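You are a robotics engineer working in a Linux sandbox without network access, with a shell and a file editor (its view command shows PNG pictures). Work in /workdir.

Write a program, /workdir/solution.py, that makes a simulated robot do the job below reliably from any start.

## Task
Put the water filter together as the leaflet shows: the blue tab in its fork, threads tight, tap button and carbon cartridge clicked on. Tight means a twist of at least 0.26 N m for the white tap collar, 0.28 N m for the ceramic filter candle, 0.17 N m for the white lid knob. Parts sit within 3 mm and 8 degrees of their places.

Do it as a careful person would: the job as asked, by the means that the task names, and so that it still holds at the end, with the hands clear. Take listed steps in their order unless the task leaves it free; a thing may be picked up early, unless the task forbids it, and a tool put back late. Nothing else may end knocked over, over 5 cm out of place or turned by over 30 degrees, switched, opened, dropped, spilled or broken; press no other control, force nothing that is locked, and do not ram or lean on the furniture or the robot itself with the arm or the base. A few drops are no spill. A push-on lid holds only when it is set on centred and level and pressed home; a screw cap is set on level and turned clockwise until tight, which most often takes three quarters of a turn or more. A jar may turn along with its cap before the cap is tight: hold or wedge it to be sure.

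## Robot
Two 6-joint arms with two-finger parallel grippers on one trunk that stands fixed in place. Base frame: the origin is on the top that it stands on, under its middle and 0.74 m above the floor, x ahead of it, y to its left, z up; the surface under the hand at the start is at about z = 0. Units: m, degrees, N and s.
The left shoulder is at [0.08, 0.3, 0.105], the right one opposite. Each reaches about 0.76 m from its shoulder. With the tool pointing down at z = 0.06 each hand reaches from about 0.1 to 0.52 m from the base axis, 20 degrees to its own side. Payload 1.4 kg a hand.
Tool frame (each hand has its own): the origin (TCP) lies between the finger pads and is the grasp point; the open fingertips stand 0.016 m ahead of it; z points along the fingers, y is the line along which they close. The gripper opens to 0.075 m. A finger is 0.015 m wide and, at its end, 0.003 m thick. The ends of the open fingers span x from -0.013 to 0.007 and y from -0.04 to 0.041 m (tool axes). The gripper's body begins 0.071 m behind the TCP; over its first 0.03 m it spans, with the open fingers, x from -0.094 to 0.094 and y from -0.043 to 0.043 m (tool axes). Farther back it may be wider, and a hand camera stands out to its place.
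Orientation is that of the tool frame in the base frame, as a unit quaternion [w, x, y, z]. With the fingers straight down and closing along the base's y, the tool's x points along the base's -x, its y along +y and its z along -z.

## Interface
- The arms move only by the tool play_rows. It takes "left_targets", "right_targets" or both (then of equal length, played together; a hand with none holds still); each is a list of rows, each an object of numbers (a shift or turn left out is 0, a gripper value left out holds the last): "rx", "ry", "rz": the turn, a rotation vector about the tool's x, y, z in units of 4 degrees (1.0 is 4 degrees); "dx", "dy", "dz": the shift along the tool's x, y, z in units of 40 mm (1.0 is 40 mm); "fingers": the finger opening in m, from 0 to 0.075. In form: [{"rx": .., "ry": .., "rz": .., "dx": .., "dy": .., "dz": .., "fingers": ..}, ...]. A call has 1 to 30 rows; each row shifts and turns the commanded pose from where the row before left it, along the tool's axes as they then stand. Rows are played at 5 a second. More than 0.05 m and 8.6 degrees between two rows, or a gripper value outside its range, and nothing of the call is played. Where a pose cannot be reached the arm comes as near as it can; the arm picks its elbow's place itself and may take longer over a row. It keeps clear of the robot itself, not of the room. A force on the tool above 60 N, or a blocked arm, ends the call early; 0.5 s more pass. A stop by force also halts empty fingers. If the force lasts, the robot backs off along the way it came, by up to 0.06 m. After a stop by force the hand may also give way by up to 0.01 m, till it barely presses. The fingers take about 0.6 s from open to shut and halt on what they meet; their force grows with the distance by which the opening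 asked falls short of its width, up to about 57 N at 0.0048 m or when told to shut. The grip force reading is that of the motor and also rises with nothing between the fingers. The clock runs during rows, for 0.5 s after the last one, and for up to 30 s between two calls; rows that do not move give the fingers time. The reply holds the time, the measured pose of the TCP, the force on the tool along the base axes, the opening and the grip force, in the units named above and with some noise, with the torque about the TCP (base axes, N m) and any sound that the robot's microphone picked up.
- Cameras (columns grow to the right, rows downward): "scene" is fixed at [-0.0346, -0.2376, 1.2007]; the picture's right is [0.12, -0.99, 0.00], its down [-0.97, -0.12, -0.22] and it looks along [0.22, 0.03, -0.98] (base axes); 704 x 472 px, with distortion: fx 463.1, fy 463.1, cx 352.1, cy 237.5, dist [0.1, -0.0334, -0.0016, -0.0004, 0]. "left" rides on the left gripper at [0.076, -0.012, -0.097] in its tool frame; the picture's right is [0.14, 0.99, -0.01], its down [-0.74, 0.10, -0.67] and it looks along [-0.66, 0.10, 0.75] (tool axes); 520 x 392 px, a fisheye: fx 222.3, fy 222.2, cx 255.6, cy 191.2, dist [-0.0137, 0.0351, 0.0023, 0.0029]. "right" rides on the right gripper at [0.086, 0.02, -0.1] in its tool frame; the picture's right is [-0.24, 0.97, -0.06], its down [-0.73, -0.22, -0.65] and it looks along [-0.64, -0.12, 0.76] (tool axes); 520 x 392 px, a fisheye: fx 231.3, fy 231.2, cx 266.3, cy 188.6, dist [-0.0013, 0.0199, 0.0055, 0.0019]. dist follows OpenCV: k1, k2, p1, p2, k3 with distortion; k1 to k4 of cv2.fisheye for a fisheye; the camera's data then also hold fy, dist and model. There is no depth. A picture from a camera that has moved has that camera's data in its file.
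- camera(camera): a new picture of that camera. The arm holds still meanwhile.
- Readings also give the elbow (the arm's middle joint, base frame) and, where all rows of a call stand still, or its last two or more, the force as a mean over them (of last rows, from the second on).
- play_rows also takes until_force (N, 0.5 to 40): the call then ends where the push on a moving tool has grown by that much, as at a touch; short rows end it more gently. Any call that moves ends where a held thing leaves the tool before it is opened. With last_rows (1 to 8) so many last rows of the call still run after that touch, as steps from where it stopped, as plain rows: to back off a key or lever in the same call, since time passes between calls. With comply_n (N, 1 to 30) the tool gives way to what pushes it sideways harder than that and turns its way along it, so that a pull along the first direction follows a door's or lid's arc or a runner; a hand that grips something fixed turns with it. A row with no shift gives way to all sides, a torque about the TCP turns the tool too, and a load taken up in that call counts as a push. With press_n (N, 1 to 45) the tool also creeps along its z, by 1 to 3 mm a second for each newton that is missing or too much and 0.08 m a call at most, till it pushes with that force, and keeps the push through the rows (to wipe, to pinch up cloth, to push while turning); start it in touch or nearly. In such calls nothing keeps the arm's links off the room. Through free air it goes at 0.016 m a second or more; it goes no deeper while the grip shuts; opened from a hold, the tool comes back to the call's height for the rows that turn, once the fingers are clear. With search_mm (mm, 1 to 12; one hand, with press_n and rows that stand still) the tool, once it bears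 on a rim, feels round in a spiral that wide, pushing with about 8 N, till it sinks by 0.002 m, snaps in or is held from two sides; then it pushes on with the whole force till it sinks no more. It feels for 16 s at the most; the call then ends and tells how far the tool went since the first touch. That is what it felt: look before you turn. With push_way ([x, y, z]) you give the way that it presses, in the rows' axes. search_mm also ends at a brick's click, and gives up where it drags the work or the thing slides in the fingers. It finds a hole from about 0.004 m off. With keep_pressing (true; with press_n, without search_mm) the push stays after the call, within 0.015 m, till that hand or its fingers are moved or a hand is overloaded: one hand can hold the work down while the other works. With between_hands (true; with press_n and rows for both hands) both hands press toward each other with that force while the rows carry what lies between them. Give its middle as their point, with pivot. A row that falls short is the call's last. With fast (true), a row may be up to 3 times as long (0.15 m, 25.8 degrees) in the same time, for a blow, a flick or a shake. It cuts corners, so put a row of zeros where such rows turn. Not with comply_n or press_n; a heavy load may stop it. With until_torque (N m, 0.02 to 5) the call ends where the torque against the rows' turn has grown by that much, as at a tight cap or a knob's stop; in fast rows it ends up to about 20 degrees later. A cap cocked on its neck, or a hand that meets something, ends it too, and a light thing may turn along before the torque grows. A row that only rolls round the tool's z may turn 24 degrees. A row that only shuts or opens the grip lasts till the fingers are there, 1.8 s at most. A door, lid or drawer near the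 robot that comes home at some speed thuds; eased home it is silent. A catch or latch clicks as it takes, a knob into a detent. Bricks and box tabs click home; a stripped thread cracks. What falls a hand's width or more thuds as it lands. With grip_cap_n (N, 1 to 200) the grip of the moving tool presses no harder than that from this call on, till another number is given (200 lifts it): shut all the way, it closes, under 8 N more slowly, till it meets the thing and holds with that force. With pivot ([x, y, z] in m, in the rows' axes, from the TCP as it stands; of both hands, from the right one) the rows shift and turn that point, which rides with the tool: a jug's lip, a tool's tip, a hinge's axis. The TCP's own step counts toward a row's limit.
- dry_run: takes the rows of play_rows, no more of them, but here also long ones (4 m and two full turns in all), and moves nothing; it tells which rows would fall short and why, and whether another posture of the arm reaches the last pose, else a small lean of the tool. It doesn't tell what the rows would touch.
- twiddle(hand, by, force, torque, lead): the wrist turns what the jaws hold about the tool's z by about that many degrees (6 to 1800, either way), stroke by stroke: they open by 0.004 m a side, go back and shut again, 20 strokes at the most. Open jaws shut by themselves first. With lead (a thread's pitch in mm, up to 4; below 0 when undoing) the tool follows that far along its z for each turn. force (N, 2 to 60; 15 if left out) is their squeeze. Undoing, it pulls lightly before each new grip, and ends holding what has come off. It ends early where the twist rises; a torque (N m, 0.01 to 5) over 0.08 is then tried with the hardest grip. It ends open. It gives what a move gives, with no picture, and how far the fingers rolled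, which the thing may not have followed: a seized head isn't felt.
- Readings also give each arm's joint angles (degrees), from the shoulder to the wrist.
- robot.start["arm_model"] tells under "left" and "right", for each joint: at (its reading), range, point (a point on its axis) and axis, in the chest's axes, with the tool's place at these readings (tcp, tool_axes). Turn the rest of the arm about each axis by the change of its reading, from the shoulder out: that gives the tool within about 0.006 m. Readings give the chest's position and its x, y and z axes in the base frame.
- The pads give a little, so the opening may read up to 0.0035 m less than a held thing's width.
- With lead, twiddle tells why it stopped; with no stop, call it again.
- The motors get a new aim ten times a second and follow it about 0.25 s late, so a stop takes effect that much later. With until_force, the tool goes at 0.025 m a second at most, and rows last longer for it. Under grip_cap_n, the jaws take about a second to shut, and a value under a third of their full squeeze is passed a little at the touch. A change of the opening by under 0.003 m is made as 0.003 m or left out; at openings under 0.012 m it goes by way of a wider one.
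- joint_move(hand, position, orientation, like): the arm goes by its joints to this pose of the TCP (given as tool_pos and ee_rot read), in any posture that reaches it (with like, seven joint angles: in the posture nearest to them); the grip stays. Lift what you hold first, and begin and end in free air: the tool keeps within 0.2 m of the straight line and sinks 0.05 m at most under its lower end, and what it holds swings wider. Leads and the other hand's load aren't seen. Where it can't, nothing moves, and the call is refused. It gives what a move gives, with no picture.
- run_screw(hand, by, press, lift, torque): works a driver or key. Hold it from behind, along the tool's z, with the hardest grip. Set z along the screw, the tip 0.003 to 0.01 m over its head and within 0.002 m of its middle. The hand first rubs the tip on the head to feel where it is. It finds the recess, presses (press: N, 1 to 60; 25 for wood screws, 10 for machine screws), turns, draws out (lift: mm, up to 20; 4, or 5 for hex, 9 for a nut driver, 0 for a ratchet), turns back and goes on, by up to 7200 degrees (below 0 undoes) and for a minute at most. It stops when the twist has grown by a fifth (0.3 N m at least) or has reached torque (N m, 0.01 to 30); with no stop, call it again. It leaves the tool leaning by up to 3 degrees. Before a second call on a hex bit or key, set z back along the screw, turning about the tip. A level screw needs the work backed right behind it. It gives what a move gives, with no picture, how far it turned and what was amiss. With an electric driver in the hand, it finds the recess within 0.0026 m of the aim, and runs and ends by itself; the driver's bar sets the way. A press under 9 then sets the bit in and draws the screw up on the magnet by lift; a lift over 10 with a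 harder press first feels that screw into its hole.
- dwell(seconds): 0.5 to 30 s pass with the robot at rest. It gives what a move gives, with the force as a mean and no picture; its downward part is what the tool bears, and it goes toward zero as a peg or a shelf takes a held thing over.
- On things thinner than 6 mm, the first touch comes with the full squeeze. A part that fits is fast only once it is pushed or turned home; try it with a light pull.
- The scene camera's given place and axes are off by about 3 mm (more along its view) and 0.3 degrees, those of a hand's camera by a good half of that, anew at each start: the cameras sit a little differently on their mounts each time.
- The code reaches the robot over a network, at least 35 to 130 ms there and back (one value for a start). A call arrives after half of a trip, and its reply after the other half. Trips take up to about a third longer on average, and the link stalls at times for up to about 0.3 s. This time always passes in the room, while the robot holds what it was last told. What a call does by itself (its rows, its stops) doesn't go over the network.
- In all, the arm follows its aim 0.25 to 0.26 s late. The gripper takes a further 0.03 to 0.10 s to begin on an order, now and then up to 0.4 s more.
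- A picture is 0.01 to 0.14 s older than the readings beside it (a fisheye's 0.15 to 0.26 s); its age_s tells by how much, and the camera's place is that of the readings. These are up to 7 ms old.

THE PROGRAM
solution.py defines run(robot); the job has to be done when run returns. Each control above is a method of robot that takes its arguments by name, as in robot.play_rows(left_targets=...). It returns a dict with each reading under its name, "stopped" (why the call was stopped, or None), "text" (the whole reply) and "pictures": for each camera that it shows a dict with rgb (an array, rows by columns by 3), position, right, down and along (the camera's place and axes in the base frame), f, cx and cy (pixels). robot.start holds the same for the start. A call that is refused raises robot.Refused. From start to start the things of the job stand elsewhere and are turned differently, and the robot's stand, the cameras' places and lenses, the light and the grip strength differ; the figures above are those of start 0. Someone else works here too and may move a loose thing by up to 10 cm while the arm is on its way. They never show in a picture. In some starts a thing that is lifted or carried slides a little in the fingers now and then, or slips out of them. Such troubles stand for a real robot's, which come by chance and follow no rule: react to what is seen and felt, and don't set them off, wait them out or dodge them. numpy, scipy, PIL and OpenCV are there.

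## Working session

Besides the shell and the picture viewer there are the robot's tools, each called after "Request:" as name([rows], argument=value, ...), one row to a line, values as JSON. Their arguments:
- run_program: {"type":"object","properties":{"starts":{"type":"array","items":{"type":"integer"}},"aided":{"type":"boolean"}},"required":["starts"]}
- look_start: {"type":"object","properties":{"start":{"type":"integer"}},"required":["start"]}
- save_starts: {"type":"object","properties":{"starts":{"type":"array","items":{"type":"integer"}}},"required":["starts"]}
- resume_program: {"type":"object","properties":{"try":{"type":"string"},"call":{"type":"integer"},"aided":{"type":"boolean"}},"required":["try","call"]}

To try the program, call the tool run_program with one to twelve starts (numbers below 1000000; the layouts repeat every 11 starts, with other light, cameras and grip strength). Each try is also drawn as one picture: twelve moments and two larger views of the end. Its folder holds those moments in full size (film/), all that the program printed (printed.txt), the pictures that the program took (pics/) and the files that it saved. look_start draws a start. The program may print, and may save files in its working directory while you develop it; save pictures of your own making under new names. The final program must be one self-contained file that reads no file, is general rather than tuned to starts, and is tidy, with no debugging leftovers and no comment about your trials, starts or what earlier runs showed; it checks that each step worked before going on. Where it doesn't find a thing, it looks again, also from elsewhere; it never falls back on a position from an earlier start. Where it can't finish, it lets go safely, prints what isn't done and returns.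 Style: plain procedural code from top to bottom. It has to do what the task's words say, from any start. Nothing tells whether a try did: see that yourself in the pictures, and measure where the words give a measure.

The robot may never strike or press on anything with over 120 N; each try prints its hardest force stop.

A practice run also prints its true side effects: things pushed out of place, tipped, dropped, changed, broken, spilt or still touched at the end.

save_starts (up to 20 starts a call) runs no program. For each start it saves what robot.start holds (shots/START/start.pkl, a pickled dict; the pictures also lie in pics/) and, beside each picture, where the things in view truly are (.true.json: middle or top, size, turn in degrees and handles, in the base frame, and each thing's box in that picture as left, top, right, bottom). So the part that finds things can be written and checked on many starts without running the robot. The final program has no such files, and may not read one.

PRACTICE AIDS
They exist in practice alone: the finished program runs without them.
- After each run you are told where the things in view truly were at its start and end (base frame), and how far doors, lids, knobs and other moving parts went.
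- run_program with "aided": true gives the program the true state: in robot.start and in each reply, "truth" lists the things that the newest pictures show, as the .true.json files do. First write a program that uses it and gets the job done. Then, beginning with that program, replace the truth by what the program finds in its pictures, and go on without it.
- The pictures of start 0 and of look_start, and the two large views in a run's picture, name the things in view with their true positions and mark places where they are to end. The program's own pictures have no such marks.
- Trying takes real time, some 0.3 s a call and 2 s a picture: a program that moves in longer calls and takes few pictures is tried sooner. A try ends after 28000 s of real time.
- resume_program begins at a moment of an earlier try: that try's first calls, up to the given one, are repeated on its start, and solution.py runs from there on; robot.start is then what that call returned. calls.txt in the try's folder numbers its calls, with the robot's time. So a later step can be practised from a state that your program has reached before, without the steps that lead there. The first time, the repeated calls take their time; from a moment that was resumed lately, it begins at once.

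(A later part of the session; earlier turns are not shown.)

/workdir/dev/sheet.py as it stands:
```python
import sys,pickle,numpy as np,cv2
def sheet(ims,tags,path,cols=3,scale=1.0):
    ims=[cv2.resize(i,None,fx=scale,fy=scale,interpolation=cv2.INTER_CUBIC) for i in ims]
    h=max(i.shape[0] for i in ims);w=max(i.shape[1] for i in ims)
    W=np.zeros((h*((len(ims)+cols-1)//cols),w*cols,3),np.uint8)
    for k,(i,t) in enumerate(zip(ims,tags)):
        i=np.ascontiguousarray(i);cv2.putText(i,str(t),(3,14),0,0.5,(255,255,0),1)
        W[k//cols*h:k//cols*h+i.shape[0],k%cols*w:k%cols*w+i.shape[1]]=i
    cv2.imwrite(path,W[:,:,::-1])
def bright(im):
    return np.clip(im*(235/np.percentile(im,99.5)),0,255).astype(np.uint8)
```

View /tmp/m0.png

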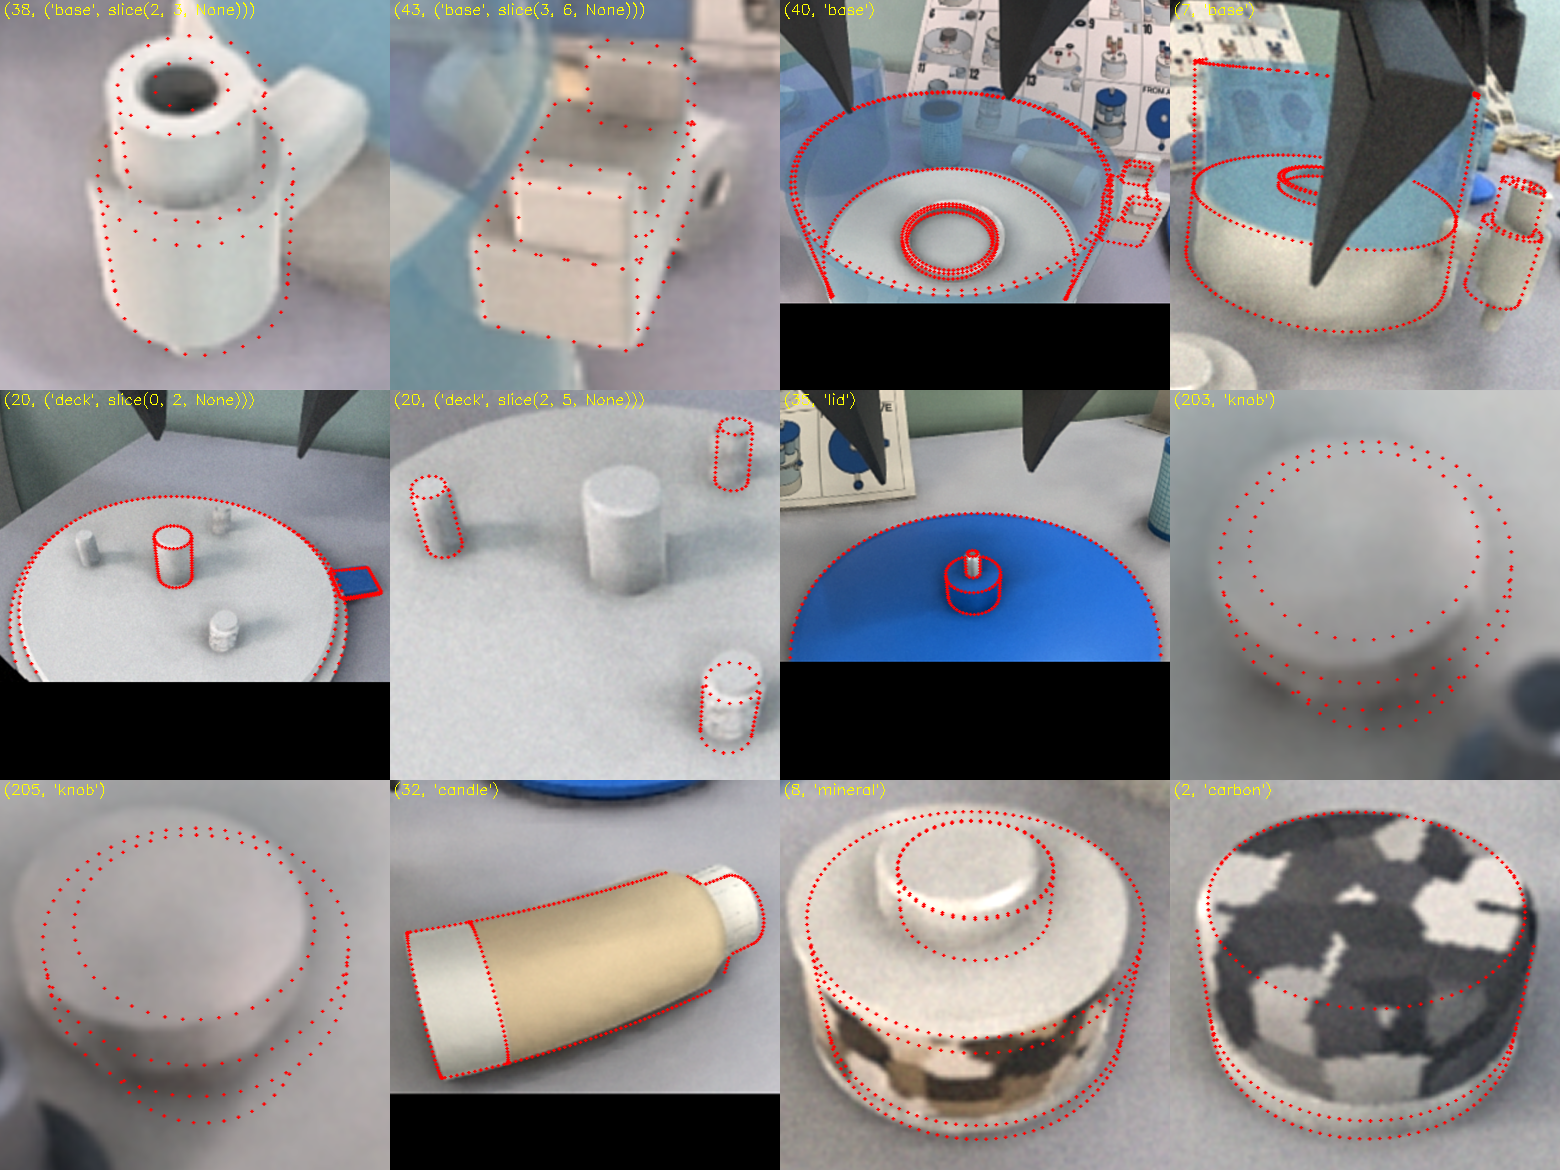

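```bash
cd /workdir && ls && ls src dev runs shots | head -100 && wc -l src/* dev/*.py && cat src/a_geom.py src/b_vision.py src/c_shapes.py
```

```text
dev
pics
runs
shots
solution.py
src
start0
dev:
ba.py
base.py
bundle.py
cam.py
kin.py
mv.py
par.py
proj.py
shapes0.py
sheet.py

runs:
002_start1
003_start6
004_start6
005_start6
006_start1
007_start1
008_start12
008_start23

shots:
0
1
10
11
12
13
14
15
16
17
18
19
2
3
4
5
6
7
8
9

src:
a_geom.py
b_vision.py
c_shapes.py
   55 src/a_geom.py
  229 src/b_vision.py
   30 src/c_shapes.py
   62 dev/ba.py
    7 dev/base.py
   29 dev/bundle.py
   22 dev/cam.py
   44 dev/kin.py
   34 dev/mv.py
   34 dev/par.py
   12 dev/proj.py
   29 dev/shapes0.py
   11 dev/sheet.py
  598 total
"""Puts the water filter together in the leaflet's order."""
import cv2
import numpy as np
from scipy import ndimage
from scipy.spatial import ConvexHull
from scipy.spatial.transform import Rotation

MM = 0.001
UP = np.array([0.0, 0.0, 1.0])


# ---------------------------------------------------------------- poses (4 x 4 matrices)

def shift(x=0.0, y=0.0, z=0.0):
    pose = np.eye(4)
    pose[:3, 3] = x, y, z
    return pose


def turn(x=0.0, y=0.0, z=0.0):
    """The turn with this rotation vector, in degrees."""
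    pose = np.eye(4)
    pose[:3, :3] = cv2.Rodrigues(np.radians([float(x), float(y), float(z)]))[0]
    return pose


def turn_of(pose):
    return Rotation.from_matrix(pose[:3, :3]).as_rotvec(degrees=True)


def inv(pose):
    back = np.eye(4)
    back[:3, :3] = pose[:3, :3].T
    back[:3, 3] = -pose[:3, :3].T @ pose[:3, 3]
    return back


def apply(pose, points):
    return np.asarray(points, float) @ pose[:3, :3].T + pose[:3, 3]


def norm(vectors):
    return np.linalg.norm(vectors, axis=-1)


def wrap(degrees):
    return (degrees + 180.0) % 360.0 - 180.0


def bearing(vector):
    return np.degrees(np.arctan2(vector[1], vector[0]))


def lean(pose):
    return np.degrees(np.arccos(np.clip(pose[2, 2], -1, 1)))


# ---------------------------------------------------------------- cameras and edge fitting

def to_pixels(view, points):
    """Pixels of points that are given in the camera's axes."""
    k = view["dist"]
    x, y, z = points[..., 0], points[..., 1], points[..., 2]
    if view["model"] == "fisheye":
        r = np.hypot(x, y) + 1e-12
        a = np.minimum(np.arctan2(r, z), 1.5)
        gain = a * (1 + a ** 2 * (k[0] + a ** 2 * (k[1] + a ** 2 * (k[2] + a ** 2 * k[3])))) / r
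        u, v = x * gain, y * gain
    else:
        x, y = x / z, y / z
        r2 = np.minimum(x * x + y * y, 2.0)
        gain = 1 + r2 * (k[0] + r2 * (k[1] + r2 * k[4]))
        u = x * gain + 2 * k[2] * x * y + k[3] * (r2 + 2 * x * x)
        v = y * gain + k[2] * (r2 + 2 * y * y) + 2 * k[3] * x * y
    return np.stack([view["f"] * u + view["cx"], view["fy"] * v + view["cy"]], -1)


def sample(image, pixels):
    flat = pixels.reshape(-1, pixels.shape[-2], 2).astype(np.float32)
    values = cv2.remap(image, flat, None, cv2.INTER_LINEAR)
    return values.reshape(pixels.shape[:-1] + image.shape[2:])


def prepare(picture):
    """A view: the picture with its camera's pose, its valid area and its edge directions."""
    view = {key: picture[key] for key in ("rgb", "f", "fy", "cx", "cy", "dist", "model")}
    pose = shift(*picture["position"])
    axes = np.array([picture["right"], picture["down"], picture["along"]]).T
    pose[:3, :3] = Rotation.from_matrix(axes).as_matrix()
    rgb = picture["rgb"].astype(np.float32)
    valid = np.ones(rgb.shape[:2], np.uint8)
    if view["model"] == "fisheye":
        v, u = np.indices(valid.shape)
        radius = np.hypot(u - view["cx"], v - view["cy"])
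        lit = cv2.blur(rgb.max(2), (3, 3)) > 25
        valid = (radius < np.percentile(radius[lit], 99.9) - 5).astype(np.uint8)
    valid[:3] = valid[-3:] = valid[:, :3] = valid[:, -3:] = 0
    rgb = rgb / np.percentile(rgb[valid > 0], 85, axis=0).astype(np.float32)
    grey = rgb.mean(2, keepdims=True)
    image = np.concatenate([grey, rgb - grey], 2)
    smooth = cv2.GaussianBlur(image, (0, 0), 1.0)
    gx, gy = (cv2.Sobel(smooth, -1, *order, scale=0.125) for order in ((1, 0), (0, 1)))
    power = (gx * gx + gy * gy).sum(2)
    noise = max(float(np.sqrt(np.percentile(power[valid > 0], 35))), 0.002)
    field = np.stack([(gx * gx - gy * gy).sum(2), 2 * (gx * gy).sum(2)], -1)
    field *= (valid / (power + (3 * noise) ** 2))[..., None]
    view.update(pose=pose, rgb=rgb, image=image, valid=valid, noise=noise, field=field.astype(np.float32))
    return view


def lathe(profile, x=0.0, y=0.0, clear=False):
    """A body of revolution. profile: corners (radius, height, weight of that edge) in mm."""
    corners = np.array(profile, float)
    grid = np.zeros((int(corners[:, 1].max() * 8) + 3, int(corners[:, 0].max() * 8) + 3), np.uint8)
    cv2.fillPoly(grid, [np.round(corners[:, :2] * 8).astype(np.int32)], 1)
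    return {"corners": corners, "at": np.array([x, y, 0.0]), "clear": clear,
            "grid": cv2.erode(grid, np.ones((4, 4), np.uint8), borderValue=1)}


def hull(corners, weight=1.0):
    """A convex body with these corners (mm); its sharp edges count with this weight."""
    corners = np.array(corners, float)
    body = ConvexHull(corners)
    lines = []
    for i, face in enumerate(body.simplices):
        for k, j in enumerate(body.neighbors[i]):
            if j > i and body.equations[i, :3] @ body.equations[j, :3] < 0.9 and weight:
                lines.append(corners[np.delete(face, k)])
    return {"planes": body.equations, "points": corners, "lines": lines, "weight": weight, "clear": False}


def box(xs, ys, zs, weight=1.0):
    return hull([(x, y, z) for x in xs for y in ys for z in zs], weight)


def inside(shape, points):
    """Which points (mm, in the shape's axes) lie in one of its opaque bodies."""
    hit = np.zeros(points.shape[:-1], bool)
    for body in shape:
        if body["clear"]:
            continue
        if "planes" in body:
            near = np.all((points > body["points"].min(0)) & (points < body["points"].max(0)), -1)
            hit[near] |= np.all(points[near] @ body["planes"][:, :3].T + body["planes"][:, 3] < -0.2, -1)
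        else:
            rows, columns = body["grid"].shape
            local = points - body["at"]
            column = np.minimum(np.hypot(local[..., 0], local[..., 1]) * 8 + 0.5, columns - 1).astype(int)
            row = np.clip(local[..., 2] * 8 + 0.5, -1, rows - 1).astype(int)
            hit |= (body["grid"][row, column] > 0) & (local[..., 2] > 0.2)
    return hit


def outline(shape, eye, spacing):
    """Points on the shape's edges and flanks as seen from eye, with their directions and weights."""
    points, ways, weights = [], [], []

    def line(a, b, weight):
        count = int(norm(b - a) / spacing + 0.3)
        points.append(a + (np.arange(count)[:, None] + 0.5) / max(count, 1) * (b - a))
        ways.append(np.tile((b - a) / norm(b - a), (count, 1)))
        weights.append(np.full(count, weight))

    for body in shape:
        if "planes" in body:
            for a, b in body["lines"]:
                line(a, b, body["weight"])
            continue
        corners, local = body["corners"], eye - body["at"]
        facing = np.arctan2(local[1], local[0])
        for (r, z, weight), (r2, z2, _) in zip(corners, np.roll(corners, -1, 0)):
            if r > 0 and weight > 0:
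                count = int(np.clip(2 * np.pi * r / spacing, 10, 120))
                a = facing + np.arange(count) * 2 * np.pi / count
                points.append(body["at"] + np.stack([r * np.cos(a), r * np.sin(a), z + 0 * a], 1))
                ways.append(np.stack([-np.sin(a), np.cos(a), 0 * a], 1))
                weights.append(np.full(count, weight))
            if z - z2 > 0.5 and max(r, r2) > 0:
                cosine = (r + (r2 - r) * (local[2] - z) / (z2 - z)) / max(np.hypot(*local[:2]), 1e-6)
                for a in (facing + np.arccos(cosine) * side for side in (1, -1) if abs(cosine) < 1):
                    out = np.array([np.cos(a), np.sin(a), 0.0])
                    line(body["at"] + r * out + z * UP, body["at"] + r2 * out + z2 * UP, 1.0)
    return np.concatenate(points), np.concatenate(ways), np.concatenate(weights)


def hidden(shape, points, eye, length=150.0):
    steps = np.r_[0.7, 1.3, np.arange(2.0, 30.0, 1.2), np.arange(30.0, length, 2.5)]
    rays = (eye - points) / norm(eye - points)[:, None]
    return inside(shape, points[:, None] + rays[:, None] * steps[:, None]).any(1)


def visible_edges(view, shape, pose, scale, screens=(), pitch=3.5):
    """The shape's edges that the view shows; screens are (shape, pose, scale) that may hide them."""
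    eye = apply(inv(pose), view["pose"][:3, 3]) / (scale * MM)
    points, ways, weights = outline(shape, eye, pitch * norm(eye) / view["f"])
    seen = ~hidden(shape, points, eye)
    points, ways, weights = points[seen] * scale * MM, ways[seen], weights[seen]
    seen = np.ones(len(points), bool)
    for other, other_pose, other_scale in screens:
        local = apply(inv(other_pose) @ pose, points) / (other_scale * MM)
        other_eye = apply(inv(other_pose), view["pose"][:3, 3]) / (other_scale * MM)
        seen &= ~hidden(other, local, other_eye, min(norm(local - other_eye).max(initial=0) - 30, 320))
    return points[seen], ways[seen], weights[seen]


def project(view, pose, points, ways):
    """Pixels of these edge points and the edges' normals there."""
    frame = inv(view["pose"]) @ pose
    pixels = to_pixels(view, apply(frame, points))
    along = to_pixels(view, apply(frame, points + ways * 1e-4)) - pixels
    along /= norm(along)[:, None] + 1e-12
    return pixels, np.stack([-along[:, 1], along[:, 0]], 1)


def edge_scores(view, pixels, normals, weights):
    """How well edges at these pixels (last axis but one) agree with the picture: 0 by chance, 1 at best."""
    doubled = np.stack([normals[:, 0] ** 2 - normals[:, 1] ** 2, 2 * normals[:, 0] * normals[:, 1]], 1)
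    return (sample(view["field"], pixels) * doubled * weights[:, None]).sum((-1, -2)) / (weights.sum() + 1e-9)


def edge_offsets(view, pixels, normals, reach):
    """For each point, how far along its normal the picture's edge lies, and how clear that edge is."""
    across = np.arange(-reach - 1.5, reach + 1.51, 0.25)
    along = np.stack([normals[:, 1], -normals[:, 0]], 1)
    strip = sum(sample(view["image"], (pixels + along * t)[:, None] + normals[:, None] * across[:, None])
                for t in (-1.5, -0.5, 0.5, 1.5)) / 4
    slope = norm(ndimage.gaussian_filter1d(strip, 2.4, axis=1, order=1, mode="nearest")) * 4
    clear = slope ** 2 / (slope ** 2 + (4 * view["noise"]) ** 2)
    peak = (slope >= np.roll(slope, 1, 1)) & (slope > np.roll(slope, -1, 1)) & (np.abs(across) <= reach)
    merit = peak * np.sqrt(slope) * clear * np.exp(-0.5 * (across / (0.6 * reach)) ** 2)
    rows, best = np.arange(len(pixels)), np.clip(merit.argmax(1), 1, len(across) - 2)
    low, mid, high = slope[rows, best - 1], slope[rows, best], slope[rows, best + 1]
    offsets = across[best] + 0.125 * np.clip((high - low) / (2 * mid - low - high + 1e-12), -1, 1)
    valid = sample(view["valid"], pixels[None])[0] > 0
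    return offsets, clear[rows, best] * peak[rows, best] * valid


def pixel_slopes(view, place, values, points):
    """How the pixels of these points move with each value that place turns into a pose."""
    back = inv(view["pose"])
    here = to_pixels(view, apply(back @ place(values), points))
    return np.stack([to_pixels(view, apply(back @ place(values + 1e-3 * step), points)) - here
                     for step in np.eye(len(values))], -1) * 1e3


def refine(view, edges, place, values, reaches):
    """Draws the edges onto the picture's. Returns the values, their covariance and the score."""
    points, ways, weights = edges
    for reach in reaches:
        pixels, normals = project(view, place(values), points, ways)
        offsets, clear = edge_offsets(view, pixels, normals, reach)
        slopes = np.einsum("ni,nik->nk", normals, pixel_slopes(view, place, values, points))
        step = np.zeros(len(values))
        for width in (1.0, 0.5, 0.3, 0.3):
            trust = clear * weights / (1 + ((offsets - slopes @ step) / (width * reach)) ** 2) ** 2 / 0.8 ** 2
            information = slopes.T @ (slopes * trust[:, None]) + np.eye(len(values))
            step = np.linalg.solve(information, slopes.T @ (trust * offsets) - values)
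        values = values + step
    pixels, normals = project(view, place(values), points, ways)
    weights = weights * (sample(view["valid"], pixels[None])[0] > 0)
    return values, np.linalg.inv(information), float(edge_scores(view, pixels[None], normals, weights)[0])


def search(view, edges, place, count, tries=5):
    """The best fit of the edges. place turns count values, each 0 +- 1 beforehand, into a pose."""
    points, ways, weights = edges
    pixels, normals = project(view, place(np.zeros(count)), points, ways)
    some = np.flatnonzero(sample(view["valid"], pixels[None])[0] > 0)
    if len(some) < 8:
        return np.zeros(count), np.eye(count), 0.0
    some = some[::len(some) // 260 + 1]
    slopes = pixel_slopes(view, place, np.zeros(count), points[some])
    _, sizes, axes = np.linalg.svd(slopes.reshape(-1, count), full_matrices=False)
    sizes = sizes[:3] / np.sqrt(len(some))
    halves = [min(int(3 * size / step), most) for size, step, most in zip(sizes, (1.3, 1.3, 2.5), (32, 24, 3))]
    grid = np.stack(np.meshgrid(*[np.linspace(-3, 3, 2 * n + 1) * (n > 0) for n in halves], indexing="ij"), -1)
    guesses = grid.reshape(-1, len(halves)) @ axes[:3]
    moved = pixels[some] + (guesses @ slopes.reshape(-1, count).T).reshape(len(guesses), -1, 2)
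    merit = edge_scores(view, moved, normals[some], weights[some]) - 0.005 * (guesses ** 2).sum(1)
    peaks = np.flatnonzero(ndimage.maximum_filter(merit.reshape(grid.shape[:-1]), 3).ravel() == merit)
    peaks = peaks[np.argsort(-merit[peaks])[:tries]]
    fits = [refine(view, edges, place, guesses[i], (3.5, 3, 2.5, 2, 1.5))
            for i in peaks if i == peaks[0] or merit[i] > 0.5 * merit[peaks[0]]]
    return max(fits, key=lambda fit: fit[2] - 0.005 * fit[0] @ fit[0])


# ---------------------------------------------------------------- the gripper's and the parts' shapes (mm)

FINGER_RIDGE = np.array([(-45.5, 1.7, -31.2), (-4.9, -0.5, 13.2), (6.5, 0.0, 15.4), (7.0, 2.2, 14.8),
                         (7.0, 7.15, -12.4), (7.0, 21.2, -46.0)])


def gripper_shape(opening):
    tip = [(-7, 0.3, 16.5), (8, 0.3, 16.5), (-7, 3, 16.5), (8, 3, 16.5),
           (-31, 0.3, -12), (8, 0.3, -12), (-31, 8.5, -12), (8, 8.5, -12)]
    root = tip[4:] + [(-58, 0.5, -38), (-95, 1, -50), (-95, 25, -50), (8, 25, -50),
                      (-95, 1, -72), (8, 1, -72), (-95, 25, -72), (8, 25, -72)]
    fingers = [hull([(x, side * (y + opening / MM / 2), z) for x, y, z in corners], 0)
               for side in (1, -1) for corners in (tip, root)]
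    return fingers + [box((-96, 13), (-52, 52), (-97, -62), 0), box((-76, -12), (-33, 33), (-200, -97), 0)]


def mount_of(view, tool, opening):
    """The camera's pose in the tool's axes, corrected by where the fingers show in its picture."""
    points, ways = [], []
    for side in (1, -1):
        ridge = (FINGER_RIDGE + (0, opening / MM / 2, 0)) * (1, side, 1) * MM
        for a, b in zip(ridge, ridge[1:]):
            count = int(norm(b - a) / 0.003 + 0.6)
            points += [a + (b - a) * (k + 0.5) / count for k in range(count)]
            ways += [(b - a) / norm(b - a)] * count
    edges = np.array(points), np.array(ways), np.ones(len(points))
    values, _, score = search(view, edges, lambda v: tool @ shift(*(v * 1.5 * MM)), 3)
    return inv(tool @ shift(*(values * 1.5 * MM * (score > 0.5)))) @ view["pose"], score
```

```bash
cd /workdir && cat dev/kin.py dev/mv.py dev/base.py dev/par.py dev/shapes0.py
```

```text
import numpy as np
from scipy.spatial.transform import Rotation as Rot
SIDE={'left':1.0,'right':-1.0}
DOWN=np.diag([-1.,1,-1])
def rot(axis,deg):
    a=np.asarray({'x':(1,0,0),'y':(0,1,0),'z':(0,0,1)}[axis] if isinstance(axis,str) else axis,float)
    return Rot.from_rotvec(a/np.linalg.norm(a)*np.radians(deg)).as_matrix()
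WR=np.array([-0.044,0,-0.1663])
LO=np.array([-148,-88,2,-88,2,-118.]);HI=np.array([173,118,175,88,178,118.])
def fk(h,q):
    s=SIDE[h]
    R=rot('z',-s*q[0]); p=np.array([0.06,0.3*s,0.105])+R@[0.02,0,0]
    R=R@rot('y',q[1]); e=p+R@[0,0,0.264]
    R=R@rot('y',q[2]-90); j4=e+R@[0.245,0,0.06]
    R=R@rot('y',q[3]-90); w=j4+R@[0,0,-0.074]
    R=R@rot('x',s*(q[4]-90))@rot('z',s*q[5])@DOWN
    return w-R@WR,R
def ik(h,p,R):
    s=SIDE[h]
    w=np.asarray(p)+R@WR-[0.06,0.3*s,0.105]
    a=np.degrees(np.arctan2(w[1],w[0]))
    M=rot('z',-a)@R@DOWN
    z=M[:,2]
    b=np.degrees(np.arcsin(np.clip(-z[1],-1,1)))
    ph=np.degrees(np.arctan2(z[0],z[2]))
    N=(rot('y',ph)@rot('x',b)).T@M
    c=np.degrees(np.arctan2(N[1,0],N[0,0]))
    u=np.hypot(w[0],w[1])-0.02+0.074*np.sin(np.radians(ph)); v=w[2]+0.074*np.cos(np.radians(ph))
    L1=0.264;L2=np.hypot(.245,.06);d=np.hypot(u,v)
    k=(d*d-L1*L1-L2*L2)/(2*L1*L2)
    if abs(k)>1: return None
    e=np.arccos(k)
    q2=np.degrees(np.arctan2(u,v)-np.arctan2(L2*np.sin(e),L1+L2*np.cos(e)))
    q3=np.degrees(e)+np.degrees(np.arctan2(.06,.245))
    return np.array([-s*a,q2,q3,ph+180-q2-q3,90+s*b,s*c])
def margin(q):
    return -99 if q is None else float(np.min(np.minimum(q-LO,HI-q)))
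def pose(r,h):
    q=r[h+'_ee_rot']
    return np.array(r[h+'_tool_pos']), Rot.from_quat([q[1],q[2],q[3],q[0]]).as_matrix()
def joints(r,h):
    q=r[h+'_joint angles']; return np.array(q[:2]+q[3:])
def quat(R):
    q=Rot.from_matrix(R).as_quat(); return [float(q[3]),float(q[0]),float(q[1]),float(q[2])]
class Arm:
    def __init__(s,robot,h,r):
        s.robot=robot;s.h=h;s.p,s.R=pose(r,h);s.r=r
    def play(s,poses,f=None,**kw):
        rows=[];p,R=s.p,s.R
        for p1,R1 in poses:
            d=R.T@(p1-p)/0.04;w=np.degrees(Rot.from_matrix(R.T@R1).as_rotvec())/4
            row=dict(dx=d[0],dy=d[1],dz=d[2],rx=w[0],ry=w[1],rz=w[2])
            if f is not None: row['fingers']=f
            rows.append(row);p,R=p1,R1
        for i in range(0,len(rows),30):
            r=s.robot.play_rows(**{s.h+'_targets':rows[i:i+30]},**kw)
            s.r=r
            if r['stopped'] or 'out of reach' in r['text']:
                print('STOP',r['stopped'],r['text'].split('chest axes')[1][50:]);s.p,s.R=pose(r,s.h);return r
        s.p,s.R=p,R
        return r
    def go(s,p1,R1=None,step=0.03,f=None,**kw):
        p1=np.array(p1,float);R1=s.R if R1 is None else R1
        rv=Rot.from_matrix(s.R.T@R1).as_rotvec()
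        n=int(max(1,np.ceil(np.linalg.norm(p1-s.p)/step),np.ceil(np.degrees(np.linalg.norm(rv))/7)))
        poses=[(s.p+(p1-s.p)*t,s.R@Rot.from_rotvec(rv*t).as_matrix()) for t in np.arange(1,n+1)/n]
        m=min(margin(ik(s.h,*x)) for x in poses)
        if m<0: print('unreachable on the way',m,p1);return None
        return s.play(poses,f=f,**kw)
    def goj(s,p1,R1,f=None):
        q0=ik(s.h,s.p,s.R);q1=ik(s.h,np.array(p1,float),R1)
        if margin(q1)<0: print('unreachable',q1,p1);return None
        n=1
        while True:
            poses=[fk(s.h,q0+(q1-q0)*t) for t in np.arange(0,n+1)/n]
            if all(np.linalg.norm(a[0]-b[0])<0.04 and Rot.from_matrix(a[1].T@b[1]).magnitude()<0.13 for a,b in zip(poses,poses[1:])):break
            n+=1
        return s.play(poses[1:],f=f)
import sys,glob,pickle,json,time,os
for f in sorted(glob.glob('/workdir/src/[a-c]_*.py')): exec(compile(open(f).read(),f,'exec'))
np.set_printoptions(precision=4,suppress=True,linewidth=160)
sys.path.insert(0,'/workdir/dev')
from sheet import sheet,bright
def qpose(r,h):
    q=r[h+'_ee_rot'];T=shift(*r[h+'_tool_pos']);T[:3,:3]=Rotation.from_quat([q[1],q[2],q[3],q[0]]).as_matrix();return T
PAR=dict(
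 washer=dict(R=17,r=6,h=5,c=6.8),
 seal=dict(R=15,r=11,h=5),
 button=dict(R=13.5,h=14.5,H=18,m=17),
 collar=dict(R=15.5,r=5,h=20),
 sleeve=dict(R=23,r=20,h=69,b1=62,b0=4),
 carbon=dict(R=27.3,h=29,t=25,e=26.5,b=6),
 mineral=dict(R=27.3,H=40,rb=12,rt=10.5,hb=38.5,h=29,b1=25,b0=5),
 spindle=dict(H=61,rt=3.3,r=5,hc=59,f1=37,f0=34,R=9.5,r0=5.5),
 lid=dict(H=47,rt=2.6,r=3.8,hc=45.8,hb=34,rb=12.5,h0=20,R=87,e1=12,e0=8),
 deck=dict(H=45,rp=8,h=20,r1=80,r2=79,h2=19,e1=14,e0=9,R=87,sr=47,s0=5,sh=37,st=4,sc=36,tx=111,ty=11,t1=14,t0=10),
 tank=dict(R=84,r=81,h=116),
 base=dict(R=84,Rf=85,Rb=87,r=81,f=45,s0=28,s1=32,sh=50,H=120,d=124,tb=5.5,tn=10.5,th=90,ts=68,tR=15.5,t0=35,fx0=84,fx1=104,fy=17,fi=12,fz0=104,fz1=116,fz2=129,px=90),
 knob=dict(R=17,rt=13,H=30,e1=27,e0=17,r=12),
 candle=dict(R=19,b=16,s=72,rs=13,hs=79,rc=12.5,H=93,ri=5.5),
)
STUDS=(60,180,300)
def build(n,p):
    g=type('o',(),p)
    if n=='washer': return [lathe([(g.c,g.h,.5),(g.R,g.h,1),(g.R,0,1),(g.r,0,1),(g.r,g.h-.8,0)])]
    if n=='seal': return [lathe([(g.r,g.h,1),(g.R,g.h,1),(g.R,0,1),(g.r,0,1)])]
    if n=='button': return [lathe([(0,g.H,0),(7,g.m,0),(g.R,g.h,1),(g.R,0,1),(0,0,0)])]
    if n=='collar': return [lathe([(g.r,g.h,1),(g.R,g.h,1),(g.R,0,1),(g.r,0,0)])]
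    if n=='sleeve': return [lathe([(g.r,g.h,1),(g.R,g.h,1),(g.R,g.b1,1),(g.R,g.b0,1),(g.R,0,1),(g.r,0,0)])]
    if n=='carbon': return [lathe([(0,g.h,0),(g.t,g.h,.5),(g.R,g.e,0),(g.R,g.b,1),(g.R,0,1),(0,0,0)])]
    if n=='mineral': return [lathe([(0,g.H,0),(g.rt,g.H,.5),(g.rb,g.hb,.5),(g.rb,g.h,.5),(g.R,g.h,1),(g.R,g.b1,1),(g.R,g.b0,1),(g.R,0,1),(0,0,0)])]
    if n=='spindle': return [lathe([(0,g.H,0),(g.rt,g.H,1),(g.r,g.hc,1),(g.r,g.f1,1),(g.R,g.f1,1),(g.R,g.f0,1),(g.r0,g.f0,0),(g.r0,0,1),(0,0,0)])]
    if n=='lid': return [lathe([(0,g.H,0),(g.rt,g.H,1),(g.r,g.hc,0),(g.r,g.hb,1),(g.rb,g.hb,1),(g.rb,g.h0,1),(g.R,g.e1,1),(g.R,g.e0,1),(80,g.e0,0),(80,0,0),(0,0,0)])]
    if n=='deck': return [lathe([(0,g.H,0),(g.rp,g.H,1),(g.rp,g.h,1),(g.r2,g.h,1),(g.r1,g.h2,0),(g.r1,g.e1,.5),(g.R,g.e1,1),(g.R,g.e0,1),(80,g.e0,0),(80,0,0),(0,0,0)]),box((84,g.tx),(-g.ty,g.ty),(g.t0,g.t1))]+[lathe([(0,g.sh,0),(g.st,g.sh,1),(g.s0,g.sc,0),(g.s0,g.h,1),(0,g.h,0)],g.sr*np.cos(np.radians(a)),g.sr*np.sin(np.radians(a))) for a in STUDS]
    if n=='tank': return [lathe([(g.r,g.h,1),(g.R,g.h,1),(g.R,0,1),(g.r,0,0)],clear=True)]
    if n=='base': return [lathe([(0,g.f,0),(g.s0,g.f,1),(g.s0,g.sh,1),(g.s1,g.sh,1),(g.s1,g.f,1),(g.Rf,g.f,1),(g.Rb,0,1),(0,0,0)]),lathe([(g.r,g.H,1),(g.R,g.H,1),(g.R,g.f,0),(g.r,g.f,0)],clear=True),
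        lathe([(g.tb,g.th,1),(g.tn,g.th,1),(g.tn,g.ts,1),(g.tR,g.ts,1),(g.tR,g.t0,1),(g.tb,g.t0,0)],0,-g.d),box((g.fx0,g.fx1),(-g.fy,g.fy),(g.fz0,g.fz1))]+[box((g.px,g.fx1),(s*g.fi,s*g.fy),(g.fz1,g.fz2)) for s in(1,-1)]
    if n=='knob': return [lathe([(0,g.H,0),(g.rt,g.H,.5),(g.R,g.e1,1),(g.R,g.e0,1),(g.r,g.e0,0),(g.r,0,1),(0,0,0)])]
    if n=='candle': return [lathe([(0,g.H,0),(g.rc,g.H,1),(g.rc,g.hs,1),(g.rs,g.hs,0),(g.R,g.s,0),(g.R,g.b,1),(g.R,0,1),(g.ri,0,1),(g.ri,10,0),(0,10,0)])]
# name -> list of (profile, x, y, clear)
PROF={
 'washer':[([(6.5,5,1),(17,5,1),(17,0,1),(6,0,1)],0,0,False)],
 'seal':[([(11,5,1),(15,5,1),(15,0,1),(11,0,1)],0,0,False)],
 'button':[([(0,18,0),(7,17,0),(13.5,14.5,1),(13.5,0,1),(0,0,0)],0,0,False)],
 'collar':[([(5,20,1),(15.5,20,1),(15.5,0,1),(5,0,0)],0,0,False)],
 'sleeve':[([(20,69,1),(23,69,1),(23,62,1),(23,6,1),(23,0,1),(20,0,0)],0,0,False)],
 'carbon':[([(0,29,0),(25,29,0.3),(27.3,26.5,0.3),(27.3,6,1),(27.3,0,1),(0,0,0)],0,0,False)],
 'mineral':[([(0,40,0),(11,40,.5),(12,38.5,1),(12,29,1),(27.3,29,1),(27.3,25,1),(27.3,5,1),(27.3,0,1),(0,0,0)],0,0,False)],
 'spindle':[([(0,61,0),(3.3,61,1),(5,59,1),(5,37,1),(9.5,37,1),(9.5,34,1),(5.5,34,0),(5.5,0,1),(0,0,0)],0,0,False)],
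 'lid':[([(0,47,0),(3,47,.5),(3.8,46,.5),(3.8,34,1),(12.5,34,1),(12.5,20,1),(87,12,1),(87,8,1),(80,8,0),(80,0,.5),(0,0,0)],0,0,False)],
 'deck':[([(0,45,0),(8,45,1),(8,20,1),(80,20,1),(80,14,.5),(87,14,1),(87,9,1),(80,9,0),(80,0,.5),(0,0,0)],0,0,False)],
 'tank':[([(81,116,1),(84,116,1),(84,0,1),(81,0,0)],0,0,True)],
 'base':[([(0,45,0),(28,45,1),(28,50,1),(32,50,1),(32,45,1),(84,45,1),(84,0,1),(0,0,0)],0,0,False),([(81,120,1),(84,120,1),(84,45,0),(81,45,0)],0,0,True),
   ([(5.5,88,1),(10.5,88,1),(10.5,68,1),(15.5,68,1),(15.5,30,1),(5.5,30,0)],0,-126.5,False)],
}
NAMES={'filter base':'base','red tap seal':'seal','tap spindle':'spindle','mineral stone cartridge':'mineral','candle deck':'deck','black rubber washer':'washer','blue mesh sleeve':'sleeve','clear upper tank':'tank','blue filter lid':'lid','white tap collar':'collar','blue tap button':'button','black carbon cartridge':'carbon','ceramic filter candle':'candle','white lid knob':'knob'}
def mk(n,P=PROF): return [lathe(*b) for b in P[n]]
def truepose(t):
    n=NAMES[t['name']];c=np.array(t['centre']);z=(t['foot_top_z'][0]+t['foot_top_z'][1]+2*c[2])/4-t['size'][2]/2
    T=shift(c[0],c[1],t['foot_top_z'][0])@turn(z=t['yaw'])
    if n=='base': s=t['size'][1]/0.226;T=T@shift(-0.0115*s,0.029*s)
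    if n=='deck': s=t['size'][1]/0.174;T=T@shift(-0.012*s,0)
    return T
def overlay(view,items,z=2):
    im=cv2.resize(np.clip(view['rgb']*170,0,255).astype(np.uint8),None,fx=z,fy=z,interpolation=cv2.INTER_CUBIC)
    for px,col in items:
        for u in px: cv2.circle(im,tuple(np.round(((u+.5)*z-.5)*8).astype(int).tolist()),max(4,z*2),col,-1,cv2.LINE_AA,3)
    return im
```

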